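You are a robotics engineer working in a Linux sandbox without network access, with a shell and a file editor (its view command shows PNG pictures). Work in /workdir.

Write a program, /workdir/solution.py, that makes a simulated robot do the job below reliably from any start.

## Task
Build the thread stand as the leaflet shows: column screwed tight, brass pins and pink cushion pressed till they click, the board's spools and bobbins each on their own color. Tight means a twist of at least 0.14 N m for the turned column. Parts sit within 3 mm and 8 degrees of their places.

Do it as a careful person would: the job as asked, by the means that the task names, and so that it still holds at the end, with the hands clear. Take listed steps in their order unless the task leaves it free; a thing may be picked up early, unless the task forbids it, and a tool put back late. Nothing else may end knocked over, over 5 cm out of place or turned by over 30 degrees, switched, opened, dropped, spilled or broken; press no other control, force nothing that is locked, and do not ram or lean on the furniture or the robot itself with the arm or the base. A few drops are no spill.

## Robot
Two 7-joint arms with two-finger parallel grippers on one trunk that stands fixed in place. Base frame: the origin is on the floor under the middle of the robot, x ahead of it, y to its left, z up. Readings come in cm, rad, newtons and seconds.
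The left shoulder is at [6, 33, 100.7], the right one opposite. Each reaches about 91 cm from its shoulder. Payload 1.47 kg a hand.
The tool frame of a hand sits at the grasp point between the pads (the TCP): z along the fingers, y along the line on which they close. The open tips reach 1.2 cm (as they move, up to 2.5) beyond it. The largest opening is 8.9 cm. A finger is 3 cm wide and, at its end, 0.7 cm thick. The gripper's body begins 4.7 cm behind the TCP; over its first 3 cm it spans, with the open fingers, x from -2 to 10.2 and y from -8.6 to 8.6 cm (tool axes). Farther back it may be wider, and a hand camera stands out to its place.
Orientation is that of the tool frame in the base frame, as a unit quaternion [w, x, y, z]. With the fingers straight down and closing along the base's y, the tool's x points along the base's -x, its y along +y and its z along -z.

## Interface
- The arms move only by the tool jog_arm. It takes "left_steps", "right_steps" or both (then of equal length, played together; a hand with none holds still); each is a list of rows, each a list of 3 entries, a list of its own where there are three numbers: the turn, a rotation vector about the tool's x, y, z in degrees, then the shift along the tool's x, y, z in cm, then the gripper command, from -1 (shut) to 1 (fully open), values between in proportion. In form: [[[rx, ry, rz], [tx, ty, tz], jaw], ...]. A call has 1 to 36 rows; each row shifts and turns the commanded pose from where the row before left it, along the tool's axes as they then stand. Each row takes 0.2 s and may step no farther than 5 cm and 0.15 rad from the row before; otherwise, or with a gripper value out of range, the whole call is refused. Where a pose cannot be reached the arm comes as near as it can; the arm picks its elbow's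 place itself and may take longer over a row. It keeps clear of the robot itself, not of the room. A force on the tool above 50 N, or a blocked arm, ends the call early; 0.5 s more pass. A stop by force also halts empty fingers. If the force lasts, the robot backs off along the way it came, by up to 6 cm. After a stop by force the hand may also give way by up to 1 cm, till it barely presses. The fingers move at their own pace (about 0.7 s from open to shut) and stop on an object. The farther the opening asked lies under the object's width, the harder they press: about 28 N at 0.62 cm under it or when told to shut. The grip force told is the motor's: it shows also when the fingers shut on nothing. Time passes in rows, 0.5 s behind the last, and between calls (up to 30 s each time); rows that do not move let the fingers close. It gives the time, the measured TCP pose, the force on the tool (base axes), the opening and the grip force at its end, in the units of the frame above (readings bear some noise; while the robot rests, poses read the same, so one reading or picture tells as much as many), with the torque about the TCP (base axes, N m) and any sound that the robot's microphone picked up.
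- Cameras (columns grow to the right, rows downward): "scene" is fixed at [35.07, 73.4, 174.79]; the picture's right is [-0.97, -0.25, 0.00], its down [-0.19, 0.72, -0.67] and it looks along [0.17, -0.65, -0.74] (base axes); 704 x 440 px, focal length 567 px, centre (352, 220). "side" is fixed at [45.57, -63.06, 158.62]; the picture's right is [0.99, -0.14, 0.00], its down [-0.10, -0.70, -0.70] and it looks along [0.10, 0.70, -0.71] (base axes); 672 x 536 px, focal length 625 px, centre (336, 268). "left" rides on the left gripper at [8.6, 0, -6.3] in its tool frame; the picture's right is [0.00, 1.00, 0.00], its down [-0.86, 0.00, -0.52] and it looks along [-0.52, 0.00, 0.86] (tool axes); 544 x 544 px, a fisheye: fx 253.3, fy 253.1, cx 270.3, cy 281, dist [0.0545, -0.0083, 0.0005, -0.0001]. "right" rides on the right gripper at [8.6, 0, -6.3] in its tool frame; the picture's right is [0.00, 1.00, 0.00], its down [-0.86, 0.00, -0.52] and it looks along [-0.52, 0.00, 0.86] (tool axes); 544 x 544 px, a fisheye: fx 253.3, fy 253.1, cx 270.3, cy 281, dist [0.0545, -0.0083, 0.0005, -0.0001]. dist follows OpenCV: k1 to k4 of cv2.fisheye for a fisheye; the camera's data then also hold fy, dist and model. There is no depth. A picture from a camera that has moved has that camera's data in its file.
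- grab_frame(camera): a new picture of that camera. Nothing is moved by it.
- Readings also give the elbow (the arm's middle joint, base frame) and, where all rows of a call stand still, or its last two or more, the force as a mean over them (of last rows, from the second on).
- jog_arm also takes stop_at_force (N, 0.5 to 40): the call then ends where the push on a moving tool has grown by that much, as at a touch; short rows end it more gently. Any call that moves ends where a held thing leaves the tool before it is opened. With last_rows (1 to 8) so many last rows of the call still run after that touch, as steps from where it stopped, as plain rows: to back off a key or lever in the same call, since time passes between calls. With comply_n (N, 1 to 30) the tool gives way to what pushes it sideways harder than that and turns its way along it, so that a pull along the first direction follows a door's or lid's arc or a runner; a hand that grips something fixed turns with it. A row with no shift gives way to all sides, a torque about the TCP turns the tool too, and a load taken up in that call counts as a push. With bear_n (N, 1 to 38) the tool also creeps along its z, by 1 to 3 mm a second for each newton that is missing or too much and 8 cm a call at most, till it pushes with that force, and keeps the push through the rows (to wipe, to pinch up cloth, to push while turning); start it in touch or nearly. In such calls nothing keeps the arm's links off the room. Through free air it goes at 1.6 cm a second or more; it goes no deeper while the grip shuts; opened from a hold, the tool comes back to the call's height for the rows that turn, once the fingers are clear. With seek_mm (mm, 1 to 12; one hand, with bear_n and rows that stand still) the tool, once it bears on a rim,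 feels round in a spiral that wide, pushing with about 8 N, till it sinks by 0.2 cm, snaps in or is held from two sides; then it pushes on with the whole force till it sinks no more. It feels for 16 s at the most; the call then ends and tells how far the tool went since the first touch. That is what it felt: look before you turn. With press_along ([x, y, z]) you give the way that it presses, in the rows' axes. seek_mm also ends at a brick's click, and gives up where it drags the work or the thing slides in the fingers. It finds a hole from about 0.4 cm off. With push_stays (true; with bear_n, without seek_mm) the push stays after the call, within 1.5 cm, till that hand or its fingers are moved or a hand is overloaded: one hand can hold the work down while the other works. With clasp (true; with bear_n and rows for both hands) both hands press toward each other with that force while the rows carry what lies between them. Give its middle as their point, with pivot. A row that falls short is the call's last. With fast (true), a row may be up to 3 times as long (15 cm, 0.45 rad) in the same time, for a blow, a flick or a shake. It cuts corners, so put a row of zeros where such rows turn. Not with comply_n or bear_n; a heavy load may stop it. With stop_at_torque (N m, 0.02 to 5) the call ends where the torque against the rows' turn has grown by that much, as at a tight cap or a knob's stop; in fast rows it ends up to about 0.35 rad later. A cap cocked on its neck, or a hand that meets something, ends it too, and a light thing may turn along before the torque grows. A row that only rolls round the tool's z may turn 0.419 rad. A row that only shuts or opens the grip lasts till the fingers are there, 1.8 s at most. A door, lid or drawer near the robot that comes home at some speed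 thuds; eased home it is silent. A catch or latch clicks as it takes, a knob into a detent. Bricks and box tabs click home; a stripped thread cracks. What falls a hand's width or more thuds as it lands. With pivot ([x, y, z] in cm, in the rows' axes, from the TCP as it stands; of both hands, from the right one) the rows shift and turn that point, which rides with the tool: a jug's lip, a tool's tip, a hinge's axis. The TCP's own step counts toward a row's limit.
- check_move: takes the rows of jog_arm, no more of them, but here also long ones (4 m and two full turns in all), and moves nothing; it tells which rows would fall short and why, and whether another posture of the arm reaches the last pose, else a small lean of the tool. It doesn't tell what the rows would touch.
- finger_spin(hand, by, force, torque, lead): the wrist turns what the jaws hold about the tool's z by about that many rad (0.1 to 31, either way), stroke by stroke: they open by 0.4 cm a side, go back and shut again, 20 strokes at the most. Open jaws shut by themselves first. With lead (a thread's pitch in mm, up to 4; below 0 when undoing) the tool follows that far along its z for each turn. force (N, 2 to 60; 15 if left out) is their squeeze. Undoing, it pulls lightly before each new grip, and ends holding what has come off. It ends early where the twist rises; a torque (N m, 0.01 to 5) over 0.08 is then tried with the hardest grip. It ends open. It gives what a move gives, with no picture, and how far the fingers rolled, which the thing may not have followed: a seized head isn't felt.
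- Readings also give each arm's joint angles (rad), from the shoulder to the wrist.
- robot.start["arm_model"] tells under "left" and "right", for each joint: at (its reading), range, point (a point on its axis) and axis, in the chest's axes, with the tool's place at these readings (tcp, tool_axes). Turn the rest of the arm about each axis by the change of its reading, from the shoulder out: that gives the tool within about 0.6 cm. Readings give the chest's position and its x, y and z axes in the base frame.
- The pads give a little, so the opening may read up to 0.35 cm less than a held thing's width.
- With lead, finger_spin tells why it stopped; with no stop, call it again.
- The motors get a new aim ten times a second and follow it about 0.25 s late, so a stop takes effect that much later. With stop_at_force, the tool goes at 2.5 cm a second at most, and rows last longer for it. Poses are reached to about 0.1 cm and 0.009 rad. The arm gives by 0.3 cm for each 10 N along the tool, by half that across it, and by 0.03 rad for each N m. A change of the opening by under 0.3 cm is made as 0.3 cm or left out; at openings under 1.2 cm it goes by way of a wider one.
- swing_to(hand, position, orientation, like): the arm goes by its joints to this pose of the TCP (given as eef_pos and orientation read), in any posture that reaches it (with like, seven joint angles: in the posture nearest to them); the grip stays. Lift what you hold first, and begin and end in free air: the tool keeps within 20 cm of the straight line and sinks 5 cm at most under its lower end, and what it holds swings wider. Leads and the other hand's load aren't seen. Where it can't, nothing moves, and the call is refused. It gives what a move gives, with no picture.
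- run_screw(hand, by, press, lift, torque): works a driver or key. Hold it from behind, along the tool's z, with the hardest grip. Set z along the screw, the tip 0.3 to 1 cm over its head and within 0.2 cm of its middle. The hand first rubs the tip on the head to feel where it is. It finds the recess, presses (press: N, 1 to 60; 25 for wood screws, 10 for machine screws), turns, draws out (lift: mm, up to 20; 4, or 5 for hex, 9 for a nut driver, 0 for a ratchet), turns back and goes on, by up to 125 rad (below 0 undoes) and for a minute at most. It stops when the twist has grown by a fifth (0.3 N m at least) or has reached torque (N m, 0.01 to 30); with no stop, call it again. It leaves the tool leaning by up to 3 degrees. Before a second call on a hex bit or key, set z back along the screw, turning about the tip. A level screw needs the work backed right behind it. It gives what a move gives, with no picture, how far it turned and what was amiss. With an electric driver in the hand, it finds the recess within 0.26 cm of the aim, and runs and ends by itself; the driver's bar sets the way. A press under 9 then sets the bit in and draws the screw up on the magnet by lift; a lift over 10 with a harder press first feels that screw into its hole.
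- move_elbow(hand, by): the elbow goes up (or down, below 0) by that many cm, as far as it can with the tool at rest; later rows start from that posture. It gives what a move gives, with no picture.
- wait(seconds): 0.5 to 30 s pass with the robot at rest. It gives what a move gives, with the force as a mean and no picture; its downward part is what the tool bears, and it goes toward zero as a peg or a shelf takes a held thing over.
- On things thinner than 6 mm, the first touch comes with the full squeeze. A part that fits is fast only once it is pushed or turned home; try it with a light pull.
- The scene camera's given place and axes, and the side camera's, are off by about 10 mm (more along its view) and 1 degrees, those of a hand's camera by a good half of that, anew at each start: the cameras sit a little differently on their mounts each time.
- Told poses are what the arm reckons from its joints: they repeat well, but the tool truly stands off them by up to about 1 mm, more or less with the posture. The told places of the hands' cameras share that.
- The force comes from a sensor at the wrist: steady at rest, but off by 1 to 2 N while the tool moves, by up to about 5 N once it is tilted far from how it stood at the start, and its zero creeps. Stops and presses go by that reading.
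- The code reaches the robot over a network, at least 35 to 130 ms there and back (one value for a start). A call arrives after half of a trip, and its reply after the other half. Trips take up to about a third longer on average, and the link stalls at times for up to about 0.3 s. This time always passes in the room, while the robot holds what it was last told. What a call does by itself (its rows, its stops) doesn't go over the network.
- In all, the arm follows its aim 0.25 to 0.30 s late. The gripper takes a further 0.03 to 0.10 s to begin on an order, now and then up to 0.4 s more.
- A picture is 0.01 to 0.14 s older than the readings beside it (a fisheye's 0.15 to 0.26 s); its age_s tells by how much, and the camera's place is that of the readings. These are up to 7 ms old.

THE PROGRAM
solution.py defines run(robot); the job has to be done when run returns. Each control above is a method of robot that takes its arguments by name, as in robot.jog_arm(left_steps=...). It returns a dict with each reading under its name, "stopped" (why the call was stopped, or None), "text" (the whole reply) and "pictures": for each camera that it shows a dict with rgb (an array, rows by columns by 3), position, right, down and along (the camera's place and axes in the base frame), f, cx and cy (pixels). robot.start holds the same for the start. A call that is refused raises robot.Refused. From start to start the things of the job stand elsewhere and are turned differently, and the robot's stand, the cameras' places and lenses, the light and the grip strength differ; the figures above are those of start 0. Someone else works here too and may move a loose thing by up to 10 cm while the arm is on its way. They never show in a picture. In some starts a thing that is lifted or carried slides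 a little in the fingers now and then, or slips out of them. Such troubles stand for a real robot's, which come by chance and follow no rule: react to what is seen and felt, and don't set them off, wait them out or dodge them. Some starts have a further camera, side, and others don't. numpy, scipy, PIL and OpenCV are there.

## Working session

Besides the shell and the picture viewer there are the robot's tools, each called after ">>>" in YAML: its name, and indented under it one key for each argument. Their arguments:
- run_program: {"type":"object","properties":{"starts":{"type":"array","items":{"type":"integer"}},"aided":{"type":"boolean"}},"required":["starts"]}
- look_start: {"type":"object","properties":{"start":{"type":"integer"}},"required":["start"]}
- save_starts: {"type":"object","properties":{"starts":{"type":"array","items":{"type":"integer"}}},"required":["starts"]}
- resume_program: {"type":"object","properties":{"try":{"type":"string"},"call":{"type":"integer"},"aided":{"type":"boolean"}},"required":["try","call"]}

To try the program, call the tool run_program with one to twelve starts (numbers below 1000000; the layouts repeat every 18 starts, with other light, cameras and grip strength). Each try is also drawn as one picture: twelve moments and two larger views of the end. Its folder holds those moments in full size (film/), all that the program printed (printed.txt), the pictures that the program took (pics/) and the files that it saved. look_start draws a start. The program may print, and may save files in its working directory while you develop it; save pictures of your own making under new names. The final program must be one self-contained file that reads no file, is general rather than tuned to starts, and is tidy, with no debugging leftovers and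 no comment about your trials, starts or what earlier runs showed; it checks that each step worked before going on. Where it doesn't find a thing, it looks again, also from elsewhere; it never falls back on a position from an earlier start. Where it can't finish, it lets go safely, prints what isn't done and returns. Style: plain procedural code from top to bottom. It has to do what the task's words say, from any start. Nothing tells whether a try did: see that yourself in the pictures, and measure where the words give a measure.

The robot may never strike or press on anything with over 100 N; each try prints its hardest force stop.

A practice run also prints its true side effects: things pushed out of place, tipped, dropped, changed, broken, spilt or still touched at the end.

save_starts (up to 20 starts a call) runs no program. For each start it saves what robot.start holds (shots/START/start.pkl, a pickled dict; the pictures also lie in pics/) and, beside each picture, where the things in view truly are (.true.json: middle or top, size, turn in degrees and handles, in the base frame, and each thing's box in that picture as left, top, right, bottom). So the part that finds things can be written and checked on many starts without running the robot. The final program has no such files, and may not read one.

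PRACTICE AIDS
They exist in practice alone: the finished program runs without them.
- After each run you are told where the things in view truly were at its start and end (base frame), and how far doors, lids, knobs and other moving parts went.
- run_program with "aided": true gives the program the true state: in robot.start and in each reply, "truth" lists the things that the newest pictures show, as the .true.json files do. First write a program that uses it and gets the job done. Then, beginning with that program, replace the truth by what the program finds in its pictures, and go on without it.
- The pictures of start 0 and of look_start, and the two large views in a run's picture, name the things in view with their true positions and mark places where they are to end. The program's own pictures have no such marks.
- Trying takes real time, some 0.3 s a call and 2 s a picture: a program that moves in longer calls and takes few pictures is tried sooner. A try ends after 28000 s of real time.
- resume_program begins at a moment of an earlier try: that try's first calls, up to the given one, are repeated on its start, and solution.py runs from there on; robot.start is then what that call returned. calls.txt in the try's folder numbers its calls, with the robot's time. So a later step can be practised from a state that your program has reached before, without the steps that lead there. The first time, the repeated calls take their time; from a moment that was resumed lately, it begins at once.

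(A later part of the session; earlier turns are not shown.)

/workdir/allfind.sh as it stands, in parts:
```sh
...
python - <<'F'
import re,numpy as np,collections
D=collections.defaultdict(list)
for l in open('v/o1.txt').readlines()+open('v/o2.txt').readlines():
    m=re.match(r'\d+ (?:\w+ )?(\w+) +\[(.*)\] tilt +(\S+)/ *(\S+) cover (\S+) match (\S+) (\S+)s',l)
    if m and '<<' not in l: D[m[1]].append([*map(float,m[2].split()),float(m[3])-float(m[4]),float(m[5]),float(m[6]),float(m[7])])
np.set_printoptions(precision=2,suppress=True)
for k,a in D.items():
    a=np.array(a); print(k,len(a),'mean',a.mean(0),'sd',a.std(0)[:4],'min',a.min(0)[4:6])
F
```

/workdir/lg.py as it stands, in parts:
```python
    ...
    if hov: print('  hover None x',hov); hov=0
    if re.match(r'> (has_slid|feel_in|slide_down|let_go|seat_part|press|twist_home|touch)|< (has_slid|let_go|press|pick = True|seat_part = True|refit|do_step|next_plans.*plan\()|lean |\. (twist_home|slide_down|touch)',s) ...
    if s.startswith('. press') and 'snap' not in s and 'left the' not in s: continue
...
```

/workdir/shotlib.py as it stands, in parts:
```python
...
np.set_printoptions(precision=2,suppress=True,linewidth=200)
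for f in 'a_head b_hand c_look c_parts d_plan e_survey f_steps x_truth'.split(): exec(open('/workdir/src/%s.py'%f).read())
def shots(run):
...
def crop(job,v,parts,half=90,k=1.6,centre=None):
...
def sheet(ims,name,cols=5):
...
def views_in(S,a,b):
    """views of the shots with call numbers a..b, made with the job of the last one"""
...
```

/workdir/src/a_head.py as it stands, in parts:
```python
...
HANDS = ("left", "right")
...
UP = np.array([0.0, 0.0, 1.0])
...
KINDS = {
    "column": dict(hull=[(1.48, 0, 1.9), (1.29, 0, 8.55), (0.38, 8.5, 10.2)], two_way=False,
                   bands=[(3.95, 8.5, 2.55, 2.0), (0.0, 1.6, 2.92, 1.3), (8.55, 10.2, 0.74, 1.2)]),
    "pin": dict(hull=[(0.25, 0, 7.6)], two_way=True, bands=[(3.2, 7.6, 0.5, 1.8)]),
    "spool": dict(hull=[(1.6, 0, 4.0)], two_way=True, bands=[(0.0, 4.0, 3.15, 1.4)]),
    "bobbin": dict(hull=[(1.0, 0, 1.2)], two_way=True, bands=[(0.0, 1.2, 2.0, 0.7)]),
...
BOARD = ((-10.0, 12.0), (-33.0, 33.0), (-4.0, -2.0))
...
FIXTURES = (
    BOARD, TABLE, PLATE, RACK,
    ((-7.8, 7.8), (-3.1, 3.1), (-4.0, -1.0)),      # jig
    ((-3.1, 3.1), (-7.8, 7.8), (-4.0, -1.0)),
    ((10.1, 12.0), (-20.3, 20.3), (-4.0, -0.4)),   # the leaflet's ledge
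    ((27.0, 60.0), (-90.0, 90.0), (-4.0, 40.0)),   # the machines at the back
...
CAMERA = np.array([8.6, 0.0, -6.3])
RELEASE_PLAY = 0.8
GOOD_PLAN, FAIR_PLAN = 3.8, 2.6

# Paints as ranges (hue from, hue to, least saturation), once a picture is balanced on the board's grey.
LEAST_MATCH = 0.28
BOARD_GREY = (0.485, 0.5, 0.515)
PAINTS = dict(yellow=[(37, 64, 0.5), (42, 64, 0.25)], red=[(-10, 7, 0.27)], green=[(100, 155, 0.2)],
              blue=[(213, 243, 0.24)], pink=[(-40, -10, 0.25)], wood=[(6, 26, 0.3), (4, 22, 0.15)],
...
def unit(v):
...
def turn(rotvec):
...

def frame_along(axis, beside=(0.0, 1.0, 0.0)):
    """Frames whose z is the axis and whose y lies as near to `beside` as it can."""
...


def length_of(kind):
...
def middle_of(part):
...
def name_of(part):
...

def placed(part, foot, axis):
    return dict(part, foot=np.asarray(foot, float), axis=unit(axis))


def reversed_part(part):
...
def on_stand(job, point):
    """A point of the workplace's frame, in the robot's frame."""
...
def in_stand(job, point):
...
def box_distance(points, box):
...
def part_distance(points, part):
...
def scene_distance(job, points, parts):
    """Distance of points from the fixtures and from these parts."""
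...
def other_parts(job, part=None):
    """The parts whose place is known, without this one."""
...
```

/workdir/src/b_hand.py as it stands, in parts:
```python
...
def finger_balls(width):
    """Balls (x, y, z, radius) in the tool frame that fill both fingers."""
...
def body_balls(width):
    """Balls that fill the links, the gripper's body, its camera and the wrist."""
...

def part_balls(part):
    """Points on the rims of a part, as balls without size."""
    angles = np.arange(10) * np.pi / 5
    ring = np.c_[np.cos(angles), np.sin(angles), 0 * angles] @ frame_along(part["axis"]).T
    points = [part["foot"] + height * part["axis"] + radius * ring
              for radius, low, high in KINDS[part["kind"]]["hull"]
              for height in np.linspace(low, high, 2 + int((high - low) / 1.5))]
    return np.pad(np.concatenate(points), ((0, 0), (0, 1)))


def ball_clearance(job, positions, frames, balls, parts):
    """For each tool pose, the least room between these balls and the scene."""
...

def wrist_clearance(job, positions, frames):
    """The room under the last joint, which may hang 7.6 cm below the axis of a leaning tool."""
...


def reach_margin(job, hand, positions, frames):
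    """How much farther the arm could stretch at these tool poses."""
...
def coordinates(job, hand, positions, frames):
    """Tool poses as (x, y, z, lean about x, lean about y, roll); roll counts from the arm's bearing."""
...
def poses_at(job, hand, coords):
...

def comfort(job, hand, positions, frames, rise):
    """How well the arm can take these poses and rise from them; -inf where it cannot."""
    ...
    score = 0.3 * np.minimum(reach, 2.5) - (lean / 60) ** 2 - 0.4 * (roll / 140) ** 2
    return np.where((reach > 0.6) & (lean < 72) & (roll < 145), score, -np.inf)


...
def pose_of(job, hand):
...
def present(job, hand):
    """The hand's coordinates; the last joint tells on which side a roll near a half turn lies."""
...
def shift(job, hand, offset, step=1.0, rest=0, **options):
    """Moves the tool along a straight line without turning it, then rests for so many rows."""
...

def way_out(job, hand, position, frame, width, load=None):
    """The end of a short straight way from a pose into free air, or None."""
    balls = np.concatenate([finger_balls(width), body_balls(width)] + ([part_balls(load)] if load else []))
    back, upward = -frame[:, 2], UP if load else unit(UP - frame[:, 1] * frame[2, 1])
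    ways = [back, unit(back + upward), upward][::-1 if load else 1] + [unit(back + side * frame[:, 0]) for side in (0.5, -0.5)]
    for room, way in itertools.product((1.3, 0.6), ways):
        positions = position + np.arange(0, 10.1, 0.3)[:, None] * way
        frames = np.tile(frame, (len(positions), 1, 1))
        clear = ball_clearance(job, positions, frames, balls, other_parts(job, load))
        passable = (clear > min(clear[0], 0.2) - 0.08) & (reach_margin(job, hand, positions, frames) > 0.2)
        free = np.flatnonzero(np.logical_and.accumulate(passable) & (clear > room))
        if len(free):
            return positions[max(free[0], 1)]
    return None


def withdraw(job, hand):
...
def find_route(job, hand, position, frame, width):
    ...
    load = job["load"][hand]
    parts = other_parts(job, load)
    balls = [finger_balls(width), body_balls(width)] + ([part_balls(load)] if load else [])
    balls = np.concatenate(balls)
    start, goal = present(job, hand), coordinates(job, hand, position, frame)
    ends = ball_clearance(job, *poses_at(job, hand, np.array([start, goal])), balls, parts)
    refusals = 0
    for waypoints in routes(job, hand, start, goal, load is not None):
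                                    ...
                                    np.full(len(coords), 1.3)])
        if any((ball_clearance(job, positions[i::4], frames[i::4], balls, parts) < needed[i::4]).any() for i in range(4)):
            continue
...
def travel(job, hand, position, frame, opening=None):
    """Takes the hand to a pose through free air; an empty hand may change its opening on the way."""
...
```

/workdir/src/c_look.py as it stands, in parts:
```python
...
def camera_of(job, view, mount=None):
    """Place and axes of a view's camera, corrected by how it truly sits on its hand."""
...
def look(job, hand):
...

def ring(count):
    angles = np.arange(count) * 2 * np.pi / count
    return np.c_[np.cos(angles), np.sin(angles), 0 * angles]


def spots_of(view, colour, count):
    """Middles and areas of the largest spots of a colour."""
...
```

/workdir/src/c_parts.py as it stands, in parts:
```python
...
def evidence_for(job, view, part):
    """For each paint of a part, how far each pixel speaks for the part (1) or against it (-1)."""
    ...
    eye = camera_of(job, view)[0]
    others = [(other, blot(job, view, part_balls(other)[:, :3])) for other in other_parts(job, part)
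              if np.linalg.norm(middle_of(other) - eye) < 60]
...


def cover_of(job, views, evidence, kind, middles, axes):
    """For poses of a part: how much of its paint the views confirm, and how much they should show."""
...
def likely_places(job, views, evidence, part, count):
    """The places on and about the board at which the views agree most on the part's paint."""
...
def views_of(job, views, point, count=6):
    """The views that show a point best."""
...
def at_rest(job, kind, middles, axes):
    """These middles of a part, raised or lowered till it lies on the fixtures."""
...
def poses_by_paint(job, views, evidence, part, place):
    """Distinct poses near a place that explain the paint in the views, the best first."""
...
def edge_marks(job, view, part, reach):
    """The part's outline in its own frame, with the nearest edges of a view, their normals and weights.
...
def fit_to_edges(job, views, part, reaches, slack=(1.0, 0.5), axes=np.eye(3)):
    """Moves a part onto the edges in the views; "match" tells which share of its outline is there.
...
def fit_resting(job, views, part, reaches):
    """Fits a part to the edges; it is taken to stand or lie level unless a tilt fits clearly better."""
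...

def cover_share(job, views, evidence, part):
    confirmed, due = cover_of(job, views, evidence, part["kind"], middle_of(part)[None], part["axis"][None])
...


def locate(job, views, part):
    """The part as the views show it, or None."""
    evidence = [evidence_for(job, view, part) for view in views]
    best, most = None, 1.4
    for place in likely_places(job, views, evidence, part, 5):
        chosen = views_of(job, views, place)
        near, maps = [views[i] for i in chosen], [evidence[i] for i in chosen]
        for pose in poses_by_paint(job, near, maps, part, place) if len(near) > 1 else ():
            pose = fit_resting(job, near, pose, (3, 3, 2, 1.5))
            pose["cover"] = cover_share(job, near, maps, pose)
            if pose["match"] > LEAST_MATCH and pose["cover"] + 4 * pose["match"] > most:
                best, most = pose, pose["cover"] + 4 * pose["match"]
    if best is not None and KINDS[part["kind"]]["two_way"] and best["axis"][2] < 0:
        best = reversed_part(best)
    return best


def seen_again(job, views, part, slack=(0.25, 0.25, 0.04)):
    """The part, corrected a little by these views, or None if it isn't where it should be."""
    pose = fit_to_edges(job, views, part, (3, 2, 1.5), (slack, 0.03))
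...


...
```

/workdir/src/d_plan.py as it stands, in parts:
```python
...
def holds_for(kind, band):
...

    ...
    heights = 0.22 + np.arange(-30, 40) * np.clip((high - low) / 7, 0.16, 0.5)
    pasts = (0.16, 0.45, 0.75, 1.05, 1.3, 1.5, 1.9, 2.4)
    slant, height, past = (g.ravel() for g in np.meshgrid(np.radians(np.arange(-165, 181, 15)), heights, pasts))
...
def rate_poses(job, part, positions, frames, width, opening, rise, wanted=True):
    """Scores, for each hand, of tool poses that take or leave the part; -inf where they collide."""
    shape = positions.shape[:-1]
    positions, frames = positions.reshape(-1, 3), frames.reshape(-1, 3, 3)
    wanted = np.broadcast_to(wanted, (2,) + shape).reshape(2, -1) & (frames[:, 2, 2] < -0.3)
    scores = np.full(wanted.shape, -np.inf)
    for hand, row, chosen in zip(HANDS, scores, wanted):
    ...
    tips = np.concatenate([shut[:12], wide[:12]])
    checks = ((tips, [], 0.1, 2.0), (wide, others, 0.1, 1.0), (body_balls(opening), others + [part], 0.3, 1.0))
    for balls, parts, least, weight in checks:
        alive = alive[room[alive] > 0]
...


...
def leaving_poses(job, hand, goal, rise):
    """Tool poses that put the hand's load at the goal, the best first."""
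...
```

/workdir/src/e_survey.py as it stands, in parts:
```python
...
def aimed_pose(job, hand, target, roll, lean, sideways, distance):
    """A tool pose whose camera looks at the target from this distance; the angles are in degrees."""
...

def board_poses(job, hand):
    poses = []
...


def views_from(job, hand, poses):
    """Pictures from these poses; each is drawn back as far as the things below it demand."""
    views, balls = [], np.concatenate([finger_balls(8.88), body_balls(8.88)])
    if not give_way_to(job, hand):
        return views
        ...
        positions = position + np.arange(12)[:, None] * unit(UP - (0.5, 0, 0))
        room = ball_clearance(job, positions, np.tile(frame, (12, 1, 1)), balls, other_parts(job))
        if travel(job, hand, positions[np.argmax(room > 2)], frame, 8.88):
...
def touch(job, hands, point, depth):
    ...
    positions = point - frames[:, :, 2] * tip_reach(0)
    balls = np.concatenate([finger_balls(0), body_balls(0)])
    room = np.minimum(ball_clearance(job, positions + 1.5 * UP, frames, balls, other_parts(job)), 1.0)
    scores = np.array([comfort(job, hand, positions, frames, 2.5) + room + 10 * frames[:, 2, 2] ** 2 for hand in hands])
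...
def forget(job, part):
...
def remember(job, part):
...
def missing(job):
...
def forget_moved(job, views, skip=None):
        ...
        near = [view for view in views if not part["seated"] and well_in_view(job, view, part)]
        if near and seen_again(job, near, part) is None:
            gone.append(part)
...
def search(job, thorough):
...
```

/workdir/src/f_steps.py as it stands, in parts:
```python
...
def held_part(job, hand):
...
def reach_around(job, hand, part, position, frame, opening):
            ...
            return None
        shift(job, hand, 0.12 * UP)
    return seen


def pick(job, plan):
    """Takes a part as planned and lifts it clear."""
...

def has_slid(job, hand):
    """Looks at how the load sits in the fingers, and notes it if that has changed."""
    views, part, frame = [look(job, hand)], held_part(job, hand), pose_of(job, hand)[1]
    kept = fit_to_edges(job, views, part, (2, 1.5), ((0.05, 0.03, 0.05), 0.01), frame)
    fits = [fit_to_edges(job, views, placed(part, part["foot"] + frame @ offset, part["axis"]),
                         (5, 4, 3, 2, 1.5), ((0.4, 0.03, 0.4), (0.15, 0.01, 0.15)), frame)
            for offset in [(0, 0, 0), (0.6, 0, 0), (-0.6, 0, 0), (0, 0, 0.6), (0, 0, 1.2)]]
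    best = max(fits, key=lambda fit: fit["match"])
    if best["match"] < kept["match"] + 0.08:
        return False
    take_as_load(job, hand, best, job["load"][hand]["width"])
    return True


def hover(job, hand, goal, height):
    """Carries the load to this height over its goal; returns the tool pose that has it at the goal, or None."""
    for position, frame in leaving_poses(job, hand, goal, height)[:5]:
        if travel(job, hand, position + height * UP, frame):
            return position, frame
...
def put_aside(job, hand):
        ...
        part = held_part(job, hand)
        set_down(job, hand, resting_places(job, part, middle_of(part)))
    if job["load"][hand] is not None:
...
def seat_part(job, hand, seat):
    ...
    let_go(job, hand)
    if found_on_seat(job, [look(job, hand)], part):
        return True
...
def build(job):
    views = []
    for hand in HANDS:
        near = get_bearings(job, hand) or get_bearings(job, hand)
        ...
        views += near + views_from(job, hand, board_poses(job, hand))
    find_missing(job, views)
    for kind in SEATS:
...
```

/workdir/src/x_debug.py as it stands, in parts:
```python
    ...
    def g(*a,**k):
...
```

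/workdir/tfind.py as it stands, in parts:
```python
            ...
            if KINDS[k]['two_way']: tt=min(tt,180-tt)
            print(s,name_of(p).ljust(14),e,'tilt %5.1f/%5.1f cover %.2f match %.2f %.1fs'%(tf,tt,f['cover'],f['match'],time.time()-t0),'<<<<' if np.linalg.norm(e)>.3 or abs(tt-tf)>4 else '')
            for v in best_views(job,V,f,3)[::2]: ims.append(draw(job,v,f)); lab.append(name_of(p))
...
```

```bash
cd /workdir && cat > t11.py <<'E'
exec(open('shotlib.py').read())
job,V,T=views_in(shots('019_start11'),3,71)
for p in job['parts']: p.pop('foot',None)
for p in job['parts']:
    t0=time.time(); q=locate(job,V,p)
    if q is None: print(name_of(p),None); continue
    t=min([t for t in T if name_of(t)==name_of(q)],key=lambda t:np.linalg.norm(middle_of(t)-middle_of(q)))
    print(name_of(p),in_stand(job,middle_of(q)),q['axis'],'err',middle_of(t)-middle_of(q),'m%.2f c%.2f %.0fs'%(q['match'],q['cover'],time.time()-t0))
    remember(job,q)
pins=[dict(t) for t in T if t['kind']=='pin']
ims=[]
c=on_stand(job,(-5.8,-12.5,2))
for i in views_of(job,V,c,8): ims.append(crop(job,V[i],[],80,1.8,c))
sheet(ims,'a.png',4)
E
OMP_NUM_THREADS=1 python t11.py
```

```text
cushion [-11.19 -31.65  -0.33] [-0.27 -0.    0.96] err [-0.04  0.05 -0.07] m0.68 c0.80 2s
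yellow spool None
red spool [ 0.32 23.63  0.  ] [0. 0. 1.] err [-0.08 -0.02 -0.  ] m0.31 c0.68 1s
green spool [-9.48 31.88  0.  ] [ 0. -0.  1.] err [-0.05 -0.07 -0.  ] m0.31 c0.69 1s
blue spool [-9.17 15.98 -0.  ] [ 0. -0.  1.] err [-0.01 -0.06 -0.  ] m0.36 c0.82 1s
yellow bobbin [ 2.81 12.2  -1.4 ] [-0.  0.  1.] err [-0.06  0.03 -0.  ] m0.37 c0.66 2s
red bobbin [-0.86 32.22 -1.4 ] [ 0. -0.  1.] err [-0.08 -0.03 -0.  ] m0.39 c0.71 1s
green bobbin [-11.05  26.9   -2.3 ] [-0. -0.  1.] err [-0.13 -0.1  -0.  ] m0.42 c0.62 2s
blue bobbin [ 5.64 17.54 -1.4 ] [-0. -0.  1.] err [-0.03  0.02 -0.  ] m0.47 c0.85 1s
column [-11.44 -11.09  -1.08] [-0.6  -0.79 -0.15] err [ 0.02  0.08 -0.02] m0.58 c0.97 3s
collar [  1.96 -24.98  -1.2 ] [-0.  0.  1.] err [-0.06 -0.   -0.01] m0.59 c0.84 3s
pin [ -5.54 -22.16   1.8 ] [-0.  0.  1.] err [-0.08  0.01 -0.  ] m0.50 c0.40 1s
pin [ -5.64 -17.35   1.8 ] [-0.  0.  1.] err [-0.03  0.   -0.  ] m0.50 c0.27 1s
pin [ -5.53 -26.94   1.8 ] [-0.  0.  1.] err [-0.04 -0.01 -0.  ] m0.45 c0.36 1s
pin [ -5.71 -12.59   1.8 ] [ 0. -0.  1.] err [-0.    0.05 -0.  ] m0.47 c0.24 1s
```

View /workdir/v/a.png

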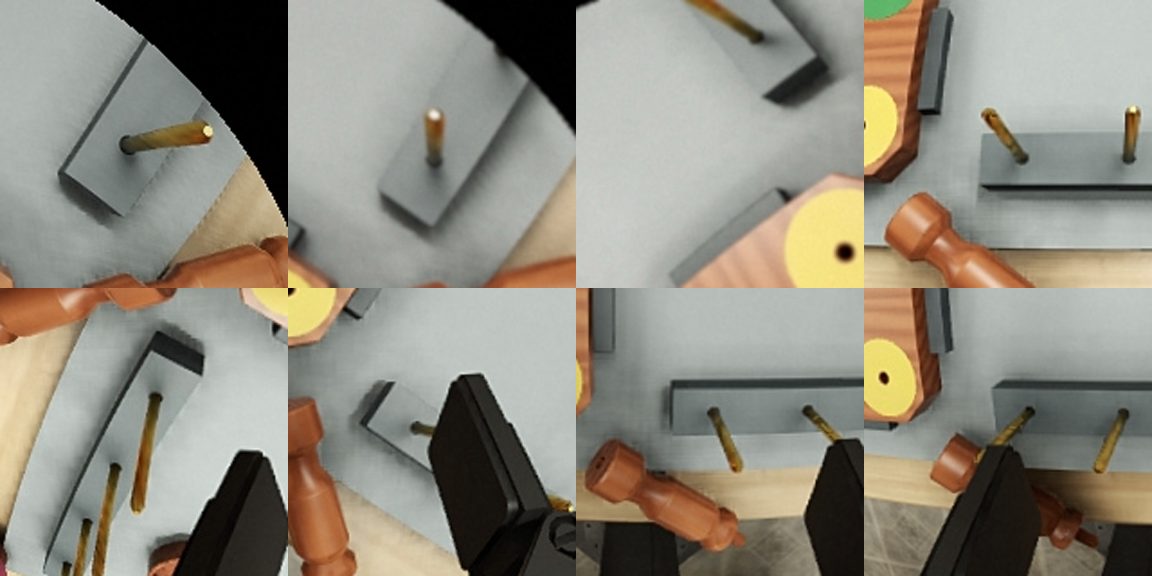

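```bash
cd /workdir && cat tzoom.py tlook.py | head -70; cat > tsharp.py <<'E'
exec(open('shotlib.py').read())
def sharp(v):
    t=v['tones']; c=cv2.erode(v['clear'].astype(np.uint8),np.ones((11,11),np.uint8))>0
    f=np.linalg.norm(t[:,4:-2]-t[:,2:-4],axis=2); g=np.linalg.norm(t[:,6:]-t[:,:-6],axis=2); c=c[:,3:-3]
    f2=np.linalg.norm(t[4:-2]-t[2:-4],axis=2); g2=np.linalg.norm(t[6:]-t[:-6],axis=2)
    c2=(cv2.erode(v['clear'].astype(np.uint8),np.ones((11,11),np.uint8))>0)[3:-3]
    return np.percentile(f[c],99.7)/np.percentile(g[c],99.1), np.percentile(f2[c2],99.7)/np.percentile(g2[c2],99.1)
for run in ['019_start0','019_start11','019_start14','019_start16','018_start17']:
    job,V,T=views_in(shots(run),3,71)
    for h in HANDS:
        s=np.array([sharp(v) for v in V if v['hand']==h]); print(run,h,s[:,0],s.mean(0))
E
OMP_NUM_THREADS=1 python tsharp.py
```

```text
exec(open('tlook.py').read().split("if __name__")[0])
def pinhole(job,v,centre,half=3.0,size=300,up=UP):
    cam=camera_of(job,v); z=unit(centre-cam[0]); x=unit(np.cross(z,up)); y=np.cross(z,x)
    g=(np.arange(size)+.5)/size*2*half-half
    P=centre+g[None,:,None]*x+g[:,None,None]*y
    px=project(v,cam,P).astype(np.float32)
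    im=cv2.remap(v['rgb'],px[...,0],px[...,1],cv2.INTER_CUBIC)[:,:,::-1].copy()
    def to(p):
        d=p-cam[0]; q=cam[0]+d*(np.dot(centre-cam[0],z)/(d@z))[...,None]-centre
        return np.stack([q@x,q@y],-1)/half*size/2+size/2-.5
    return im,to
def best_views(job,V,p,n=3):
    m=middle_of(p); c=[v for v in V if pixel_values(v['clear'],project(v,camera_of(job,v),m))]
    return sorted(c,key=lambda v:np.linalg.norm(camera_of(job,v)[0]-m))[:n]
import json,glob,pickle,sys,time,os
exec(''.join(open('src/'+f+'.py').read() for f in ('a_head','b_hand','c_look','c_parts','d_plan','x_truth') if os.path.exists('src/'+f+'.py')))
np.set_printoptions(precision=2,suppress=True,linewidth=170)
from mont import mont
def prepare(s,verbose=False):
    d=pickle.load(open(glob.glob(f'runs/01[67]_start{s}/shots.pkl')[0],'rb')); S=d['shots']
    T=truth_job(None,d['start'],d['truth'])
    job=dict(offset={h:np.zeros(3) for h in HANDS},mount={h:np.zeros(6) for h in HANDS},shoulder=T['shoulder'],parts=[],load={h:None for h in HANDS})
    mk=lambda p:dict(make_view(job,p['hand'],p,p['tool'],p['width']),rgb=p['rgb'],tag=p['tag'])
    bases=[]
    for h in HANDS:
        job.pop('stand',None)
        P=[p for p in S if p['hand']==h]; b=find_base(job,mk(P[0])); b[2]=88.9; job['stand']=stand_at(b)
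        m,b2,e=fit_to_dots(job,h,[mk(p) for p in P[:7]],b,[0,1,2,3,4,5,6,7,9]); job['mount'][h]=m; bases.append(b2)
        if verbose: print(s,h,b[:3]-T['stand']['origin'],'->',b2[:3]-T['stand']['origin'],'%.2f'%np.degrees(b2[3]),m[:3],np.degrees(m[3:]),'%.2f'%e)
    job['stand']=stand_at(np.mean(bases,0))
    return job,[mk(p) for p in S],T
if __name__=='__main__':
    for s in range(9): prepare(s,True)
019_start0 left [0.77 0.74 0.73 0.7  0.75 0.73 0.75 0.75 0.71 0.75] [0.74 0.72]
019_start0 right [0.69 0.61 0.63 0.63 0.64 0.63 0.67 0.61 0.62] [0.64 0.65]
019_start11 left [0.6  0.58 0.59 0.57 0.58 0.59 0.58 0.58 0.58 0.57] [0.58 0.6 ]
019_start11 right [0.74 0.72 0.74 0.73 0.76 0.74 0.78 0.72 0.72 0.76] [0.74 0.76]
019_start14 left [0.65 0.66 0.66 0.64 0.66 0.66 0.66 0.67 0.67 0.68] [0.66 0.67]
019_start14 right [0.68 0.68 0.67 0.69 0.69 0.7  0.65 0.66 0.67 0.68] [0.68 0.7 ]
019_start16 left [0.72 0.71 0.68 0.66 0.69 0.7  0.68 0.67 0.65 0.69] [0.69 0.7 ]
019_start16 right [0.71 0.64 0.66 0.67 0.68 0.67 0.64 0.68 0.67 0.68] [0.67 0.69]
018_start17 left [0.65 0.66 0.64 0.61 0.63 0.65 0.63 0.63 0.62 0.64] [0.64 0.65]
018_start17 right [0.77 0.7  0.7  0.72 0.74 0.72 0.71 0.71 0.72 0.71] [0.72 0.74]
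```

```bash
cd /workdir && cat > t11.py <<'E'
exec(open('shotlib.py').read())
job,V,T=views_in(shots('019_start11'),3,71)
ims=[]
for nm in ('red spool','yellow spool','green spool'):
    t=[t for t in T if name_of(t)==nm][0]; t=dict(t,id=[p for p in job['parts'] if name_of(p)==nm][0]['id'])
    near=[V[i] for i in views_of(job,V,middle_of(t))]
    print(nm,in_stand(job,middle_of(t)),t['axis'],len(near))
    for v in near[:4]:
        f=fit_to_edges(job,[v],t,(1.5,),(0.01,0.001)); m=edge_marks(job,v,t,1.5)
        print('  ',v['hand'],'%.1f'%np.linalg.norm(camera_of(job,v)[0]-middle_of(t)),'match %.2f'%f['match'],'strength %.2f'%m[4].mean())
        ims.append(crop(job,v,[],50,2.8,middle_of(t)))
    ims+=[0*ims[0]]*(-len(ims)%4)
sheet(ims,'a.png',4)
E
OMP_NUM_THREADS=1 python t11.py
```

```text
red spool [ 0.25 23.61 -0.  ] [-0. -0.  1.] 6
   left 19.3 match 0.30 strength 0.59
   left 21.6 match 0.34 strength 0.70
   left 22.0 match 0.29 strength 0.68
   left 23.4 match 0.39 strength 0.73
yellow spool [13.7  28.64 -0.5 ] [-0.33 -0.02  0.95] 6
   left 23.3 match 0.07 strength 0.17
   left 23.9 match 0.09 strength 0.16
   left 29.8 match 0.08 strength 0.19
   left 31.0 match 0.06 strength 0.19
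green spool [-9.53 31.82 -0.  ] [ 0. -0.  1.] 4
   left 18.3 match 0.47 strength 0.67
   left 22.4 match 0.28 strength 0.63
   left 23.1 match 0.20 strength 0.52
   left 31.5 match 0.16 strength 0.47
```

View /workdir/v/a.png

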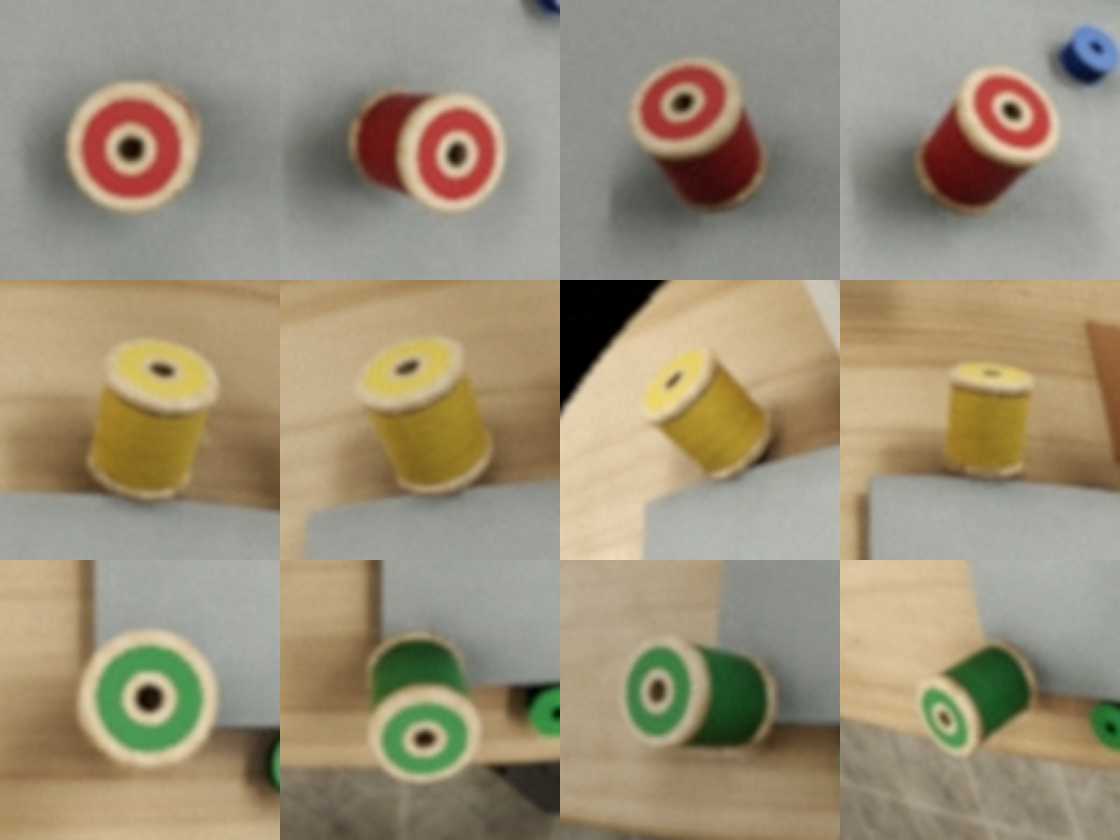

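```bash
cd /workdir && cp -r src src_019 && python - <<'E'
import re
def sub(f,a,b,n=1):
    p='src/%s.py'%f; s=open(p).read(); assert s.count(a)==n,(f,a,s.count(a)); open(p,'w').write(s.replace(a,b))
def func(f,name,new):
    p='src/%s.py'%f; s=open(p).read()
    m=re.search(r'^def %s\(.*?(?=^\n\n(?:def |@|# ---)|\Z)'%name,s,re.S|re.M); assert m,name
    open(p,'w').write(s[:m.start()]+new.strip('\n')+'\n'+s[m.end():])
open('ed.py','w').write('''import re
def sub(f,a,b,n=1):
    p='/workdir/src/%s.py'%f; s=open(p).read(); assert s.count(a)==n,(f,a,s.count(a)); open(p,'w').write(s.replace(a,b))
def func(f,name,new):
    p='/workdir/src/%s.py'%f; s=open(p).read()
    m=re.search(r'^def %s\\(.*?(?=^\\n\\n(?:def |@|# ---)|\\Z)'%name,s,re.S|re.M); assert m,name
    open(p,'w').write(s[:m.start()]+new.strip('\\n')+'\\n'+s[m.end():])
''')
# ---- head
sub('a_head','''RELEASE_PLAY = 0.8
GOOD_PLAN, FAIR_PLAN = 3.8, 2.6

# Paints as ranges (hue from, hue to, least saturation), once a picture is balanced on the board's grey.
LEAST_MATCH = 0.28
''','''RELEASE_PLAY = 0.8
SAG = 1.3     # room under a carried part, beyond the usual, in case it slides in the fingers
GOOD_PLAN, FAIR_PLAN = 3.8, 2.6
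SURE, FOUND, STILL_THERE, GONE = 2.2, 1.4, 1.1, 0.7   # marks on the scale of a pose's "quality"

# Paints as ranges (hue from, hue to, least saturation), once a picture is balanced on the board's grey.
''')
sub('a_head','''def frame_along(''','''def ring(count):
    angles = np.arange(count) * 2 * np.pi / count
    return np.c_[np.cos(angles), np.sin(angles), 0 * angles]


def frame_along(''')
sub('c_look','''def ring(count):
    angles = np.arange(count) * 2 * np.pi / count
    return np.c_[np.cos(angles), np.sin(angles), 0 * angles]


''','')
sub('a_head','''def placed(''','''def lies_flat(part):
    return abs(part["axis"][2]) < 0.3


def placed(''')
# ---- hand
func('b_hand','part_balls','''
def part_balls(part):
    """Points on the rims of a part, as balls without size."""
    outward = ring(10) @ frame_along(part["axis"]).T
    points = [part["foot"] + height * part["axis"] + radius * outward
              for radius, low, high in KINDS[part["kind"]]["hull"]
              for height in np.linspace(low, high, 2 + int((high - low) / 1.5))]
    return np.pad(np.concatenate(points), ((0, 0), (0, 1)))
''')
sub('b_hand','''def part_balls(part):''','''def hand_balls(width):
    return np.concatenate([finger_balls(width), body_balls(width)])


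def part_balls(part):''')
sub('b_hand','''def wrist_clearance(''','''def hand_clearance(job, positions, frames, width, load=None):
    """For each tool pose, the least room round the hand and its load."""
    parts = other_parts(job, load)
    room = ball_clearance(job, positions, frames, hand_balls(width), parts)
    for sag in (0, SAG) if load else ():
        room = np.minimum(room, ball_clearance(job, positions - sag * UP, frames, part_balls(load), parts))
    return room


def wrist_clearance(''')
sub('b_hand','''def comfort(job, hand, positions, frames, rise):''','''def comfort(job, hand, positions, frames, rise):''')
sub('b_hand','''(reach > 0.6) & (lean < 72) & (roll < 145)''','''(reach > 0.6) & (roll < 145)''')
func('b_hand','way_out','''
def way_out(job, hand, position, frame, width, load=None):
    """The end of a short straight way from a pose into free air, or None."""
    balls = np.concatenate([hand_balls(width)] + ([part_balls(load)] if load else []))
    back, upward = -frame[:, 2], UP if load else unit(UP - frame[:, 1] * frame[2, 1])
    ways = [back, unit(back + upward), upward][::-1 if load else 1] + [unit(back + side * frame[:, 0]) for side in (0.5, -0.5)]
    for room, way in itertools.product((1.3, 0.6), ways):
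        positions = position + np.arange(0, 10.1, 0.3)[:, None] * way
        frames = np.tile(frame, (len(positions), 1, 1))
        clear = ball_clearance(job, positions, frames, balls, other_parts(job, load))
        passable = (clear > min(clear[0], 0.2) - 0.08) & (reach_margin(job, hand, positions, frames) > 0.4)
        free = np.flatnonzero(np.logical_and.accumulate(passable) & (clear > room))
        if len(free):
            return positions[max(free[free <= free[0] + (SAG / 0.3 if load else 0)][-1], 1)]
    return None
''')
sub('b_hand','''    parts = other_parts(job, load)
    balls = [finger_balls(width), body_balls(width)] + ([part_balls(load)] if load else [])
    balls = np.concatenate(balls)
    start, goal = present(job, hand), coordinates(job, hand, position, frame)
    ends = ball_clearance(job, *poses_at(job, hand, np.array([start, goal])), balls, parts)
''','''    start, goal = present(job, hand), coordinates(job, hand, position, frame)
    ends = hand_clearance(job, *poses_at(job, hand, np.array([start, goal])), width, load)
''')
sub('b_hand','''if any((ball_clearance(job, positions[i::4], frames[i::4], balls, parts) < needed[i::4]).any() for i in range(4)):''',
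 '''if any((hand_clearance(job, positions[i::4], frames[i::4], width, load) < needed[i::4]).any() for i in range(4)):''')
# ---- parts
func('c_parts','cover_share','''
def rated(job, views, part, evidence=None):
    """A fitted pose with its "cover", the share of its paint that is confirmed, and its "quality" in all."""
    evidence = evidence or [evidence_for(job, view, part) for view in views]
    confirmed, due = cover_of(job, views, evidence, part["kind"], middle_of(part)[None], part["axis"][None])
    cover = confirmed[0] / max(due[0], 1e-6)
    return dict(part, cover=cover, quality=cover + 4 * part["match"])


def best_along(job, views, evidence, part):
    """The best place of a thin part along its own axis, which its edges alone hardly tell."""
    poses = [placed(part, part["foot"] + step * part["axis"], part["axis"]) for step in np.arange(-1.6, 1.7, 0.2)]
    poses = [rated(job, views, fit_to_edges(job, views, pose, (1.5,), (0.05, 0.01)), evidence) for pose in poses]
    return max(poses, key=lambda pose: pose["quality"] + pose["cover"])


def is_borne(job, part):
    """Whether a pose rests on the fixtures or on another part, as a loose thing must."""
    middle = middle_of(part)
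    lift = at_rest(job, part["kind"], middle[None], part["axis"][None])[0, 2] - middle[2]
    return lift < 0.8 and (lift > -0.8 or scene_distance(job, part_balls(part)[:, :3], other_parts(job, part)).min() < 0.4)
''')
func('c_parts','locate','''
def locate(job, views, part):
    """The part as the views show it, or None."""
    evidence = [evidence_for(job, view, part) for view in views]
    best = None
    for place in likely_places(job, views, evidence, part, 5):
        chosen = views_of(job, views, place)
        near, maps = [views[i] for i in chosen], [evidence[i] for i in chosen]
        for pose in poses_by_paint(job, near, maps, part, place) if len(near) > 1 else ():
            pose = rated(job, near, fit_resting(job, near, pose, (3, 3, 2, 1.5)), maps)
            if part["kind"] == "pin" and abs(pose["axis"][2]) < 0.99 and pose["quality"] > GONE:
                pose = rated(job, near, fit_resting(job, near, best_along(job, near, maps, pose), (1.5,)), maps)
            plausible = pose["match"] > 0.18 and pose["cover"] > 0.1 and is_borne(job, pose)
            if plausible and pose["quality"] > (best["quality"] if best else FOUND):
                best = pose
    if best is not None and KINDS[part["kind"]]["two_way"] and best["axis"][2] < 0:
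        best = reversed_part(best)
    return best
''')
func('c_parts','seen_again','''
def seen_again(job, views, part, slack=(0.25, 0.25, 0.04), least=STILL_THERE):
    """The part, corrected a little by these views, or None if it isn't where it should be."""
    pose = rated(job, views, fit_to_edges(job, views, part, (3, 2, 1.5), (slack, 0.03)))
    return pose if min(pose["quality"], 6 * pose["match"]) > least else None
''')
# ---- survey
sub('e_survey','''def board_poses(''','''def close_poses(job, hand, target):
    poses = []
    for roll, least in ((100, 22), (0, 45), (-100, 22)):
        choices = [aimed_pose(job, hand, target, roll, lean, 0, 15) for lean in range(least, 62, 8)]
        poses += [pose for pose in choices if reach_margin(job, hand, *pose) > 3][:1]
    return poses


def board_poses(''')
sub('e_survey','''    views, balls = [], np.concatenate([finger_balls(8.88), body_balls(8.88)])
''','''    views = []
''')
sub('e_survey','''ball_clearance(job, positions, np.tile(frame, (12, 1, 1)), balls, other_parts(job))''','''hand_clearance(job, positions, np.tile(frame, (12, 1, 1)), 8.88)''')
sub('e_survey','''    balls = np.concatenate([finger_balls(0), body_balls(0)])
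    room = np.minimum(ball_clearance(job, positions + 1.5 * UP, frames, balls, other_parts(job)), 1.0)''','''    room = np.minimum(hand_clearance(job, positions + 1.5 * UP, frames, 0), 1.0)''')
sub('e_survey','''seen_again(job, near, part) is None''','''seen_again(job, near, part, least=GONE) is None''')
func('e_survey','found_on_seat','''
def note_seated(job, part):
    job["parts"][part["id"]].update(foot=part["seat"]["foot"] + part["seat"]["proud"] * UP, axis=UP, seated=True)


def found_on_seat(job, views, part):
    """Notes a part as seated if the views show it on the seat that it was taken to."""
    pose = placed(part, part["seat"]["foot"] + part["seat"]["proud"] * UP, UP)
    fitted = rated(job, views, fit_to_edges(job, views, pose, (4, 3, 2, 1.5), ((0.1, 0.1, 0.4), 0.03)))
    found = fitted["match"] + min(fitted["cover"], 0) > 0.25 and np.linalg.norm(fitted["foot"] - pose["foot"]) < 0.5
    if found:
        note_seated(job, part)
    return found
''')
func('e_survey','find_missing','''
def look_closer(job, views, part):
    """Locates a part anew, with more views from near."""
    hand = min(HANDS, key=lambda hand: np.linalg.norm(middle_of(part) - job["shoulder"][hand]))
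    views += views_from(job, hand, close_poses(job, hand, middle_of(part)))
    forget(job, part)
    found = locate(job, views, part)
    if found is not None:
        remember(job, found)


def find_missing(job, views):
    """Locates the parts whose place isn't known; those that lean or show poorly get a closer look."""
    doubtful = []
    for part in missing(job) if views else ():
        near = [views[i] for i in views_of(job, views, part["seat"]["foot"], 4)] if "seat" in part else []
        found = None if near and found_on_seat(job, near, part) else locate(job, views, part)
        if found is not None:
            remember(job, found)
            odd = found["axis"][2] < 0.999 and found["kind"] != "column"
            if found["quality"] < SURE + 0.8 * odd:
                doubtful.append(found)
    for part in doubtful:
        look_closer(job, views, part)
''')
# ---- plan
sub('d_plan','pasts = (0.16, 0.45,','pasts = (0.2, 0.45,')
sub('d_plan','''    wanted = np.broadcast_to(wanted, (2,) + shape).reshape(2, -1) & (frames[:, 2, 2] < -0.3)
''','''    thin = part["kind"] == "pin"
    wanted = np.broadcast_to(wanted, (2,) + shape).reshape(2, -1) & (frames[:, 2, 2] < (0.1 if thin else -0.31))
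''')
sub('d_plan','''    checks = ((tips, [], 0.1, 2.0), (wide, others, 0.1, 1.0), (body_balls(opening), others + [part], 0.3, 1.0))
''','''    gap = -0.05 if thin and lies_flat(part) else 0.1
    checks = ((tips, [], gap, 2.0), (wide, others, gap, 1.0), (body_balls(opening), others + [part], 0.3, 1.0))
''')
sub('d_plan','''    """Scores, for each hand, of tool poses that take or leave the part; -inf where they collide."""''','''    """Scores, for each hand, of tool poses that take or leave the part; -inf where they collide.

    A lying pin can only be taken from straight above, with the tips on the board, and the hand
    then has to be level to stand it up.
    """''')
func('d_plan','resting_places','''
def resting_axes(kind):
    """The ways in which a part may be put on the board, the steadiest first."""
    lying = [np.array([-np.cos(angle), np.sin(angle), 0]) for angle in np.radians((0, 45, -45, 90, -90))]
    return lying if kind in ("pin", "column") else [UP] + lying


def resting_places(job, part, axes):
    """Poses on the free board where the part may wait for another grip, the handiest first."""
    kind, others, near = part["kind"], other_parts(job, part), middle_of(part)
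    x, y = np.meshgrid(np.arange(-6, 7, 1.5), np.arange(-30, 30.1, 1.5))
    spots = on_stand(job, np.stack([x, y, 0 * x - 1], axis=-1).reshape(-1, 3))
    found = []
    for rank, axis in enumerate(axes):
        middles = at_rest(job, kind, spots, np.tile(axis, (len(spots), 1)))
        rims = part_balls(dict(kind=kind, axis=axis, foot=-length_of(kind) / 2 * axis))[:, :3]
        local = in_stand(job, middles[:, None] + rims)
        room = np.minimum.reduce([box_distance(local, box) for box in FIXTURES[2:]]
                                 + [part_distance(middles[:, None] + rims, other) for other in others]).min(axis=1)
        inland = (local[..., 0].min(axis=1) > BOARD[0][0] + 0.5) & (np.abs(local[..., 1]).max(axis=1) < BOARD[1][1] - 1)
        cost = np.where(inland & (room > 1), 0.1 * np.linalg.norm(middles - near, axis=1) - np.minimum(room, 3.5), np.inf)
        for _ in range(2):
            best = cost.argmin()
            if np.isfinite(cost[best]):
                found.append((cost[best] + 0.3 * rank, placed(part, middles[best] - axis * length_of(kind) / 2, axis)))
            cost[np.linalg.norm(middles - middles[best], axis=1) < 8] = np.inf
    return [pose for _, pose in sorted(found, key=lambda entry: entry[0])]
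''')
sub('d_plan','resting_places(job, part, middle_of(part))','resting_places(job, part, resting_axes(part["kind"]))')
# ---- steps
sub('f_steps','''        shift(job, hand, 0.12 * UP)
    return seen
''','''        shift(job, hand, 0.12 * UP)
    if part["kind"] == "pin" and lies_flat(part):
        shift(job, hand, -0.4 * UP, step=0.08, stop_at_force=2.5)
    return seen
''')
func('f_steps','has_slid','''
def has_slid(job, hand):
    """Looks at how the load sits in the fingers, and notes it if that has changed."""
    views, part, frame = [look(job, hand)], held_part(job, hand), pose_of(job, hand)[1]
    evidence = [evidence_for(job, views[0], part)]
    kept = rated(job, views, fit_to_edges(job, views, part, (2, 1.5), ((0.08, 0.03, 0.08), 0.015), frame), evidence)
    tilts = (0, -0.25, 0.25) if part["kind"] == "column" else (0,)
    grip, best = pose_of(job, hand)[0] + frame[:, 2], kept
    for x, z, tilt in itertools.product((-1.4, -0.7, 0, 0.7, 1.4), (0, 0.7, 1.4), tilts):
        spin = turn(tilt * frame[:, 1])
        guess = placed(part, grip + spin @ (part["foot"] - grip) + frame @ (x, 0, z), spin @ part["axis"])
        fit = fit_to_edges(job, views, guess, (5, 4, 3, 2, 1.5), ((0.4, 0.03, 0.4), (0.15, 0.01, 0.15)), frame)
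        best = max(best, rated(job, views, fit, evidence), key=lambda pose: pose["quality"])
    if best["quality"] < kept["quality"] + 0.35 or np.linalg.norm(best["foot"] - part["foot"]) < 0.25:
        return False
    take_as_load(job, hand, best, job["load"][hand]["width"])
    return True
''')
func('f_steps','hover','''
def hover(job, hand, goals, heights):
    """Carries the load to one of these heights over one of these goals.

    Returns the tool pose that has it at that goal, and the goal; or None.
    """
    for goal, height in itertools.product(goals, heights):
        for position, frame in leaving_poses(job, hand, goal, height)[:4]:
            arrived = travel(job, hand, position + height * UP, frame)
            if job["load"][hand] is None:
                return None
            if arrived:
                return position, frame, goal
    return None
''')
E
grep -n "cover_share\|LEAST_MATCH" -r src/*.py
```

```text
(no output)
```

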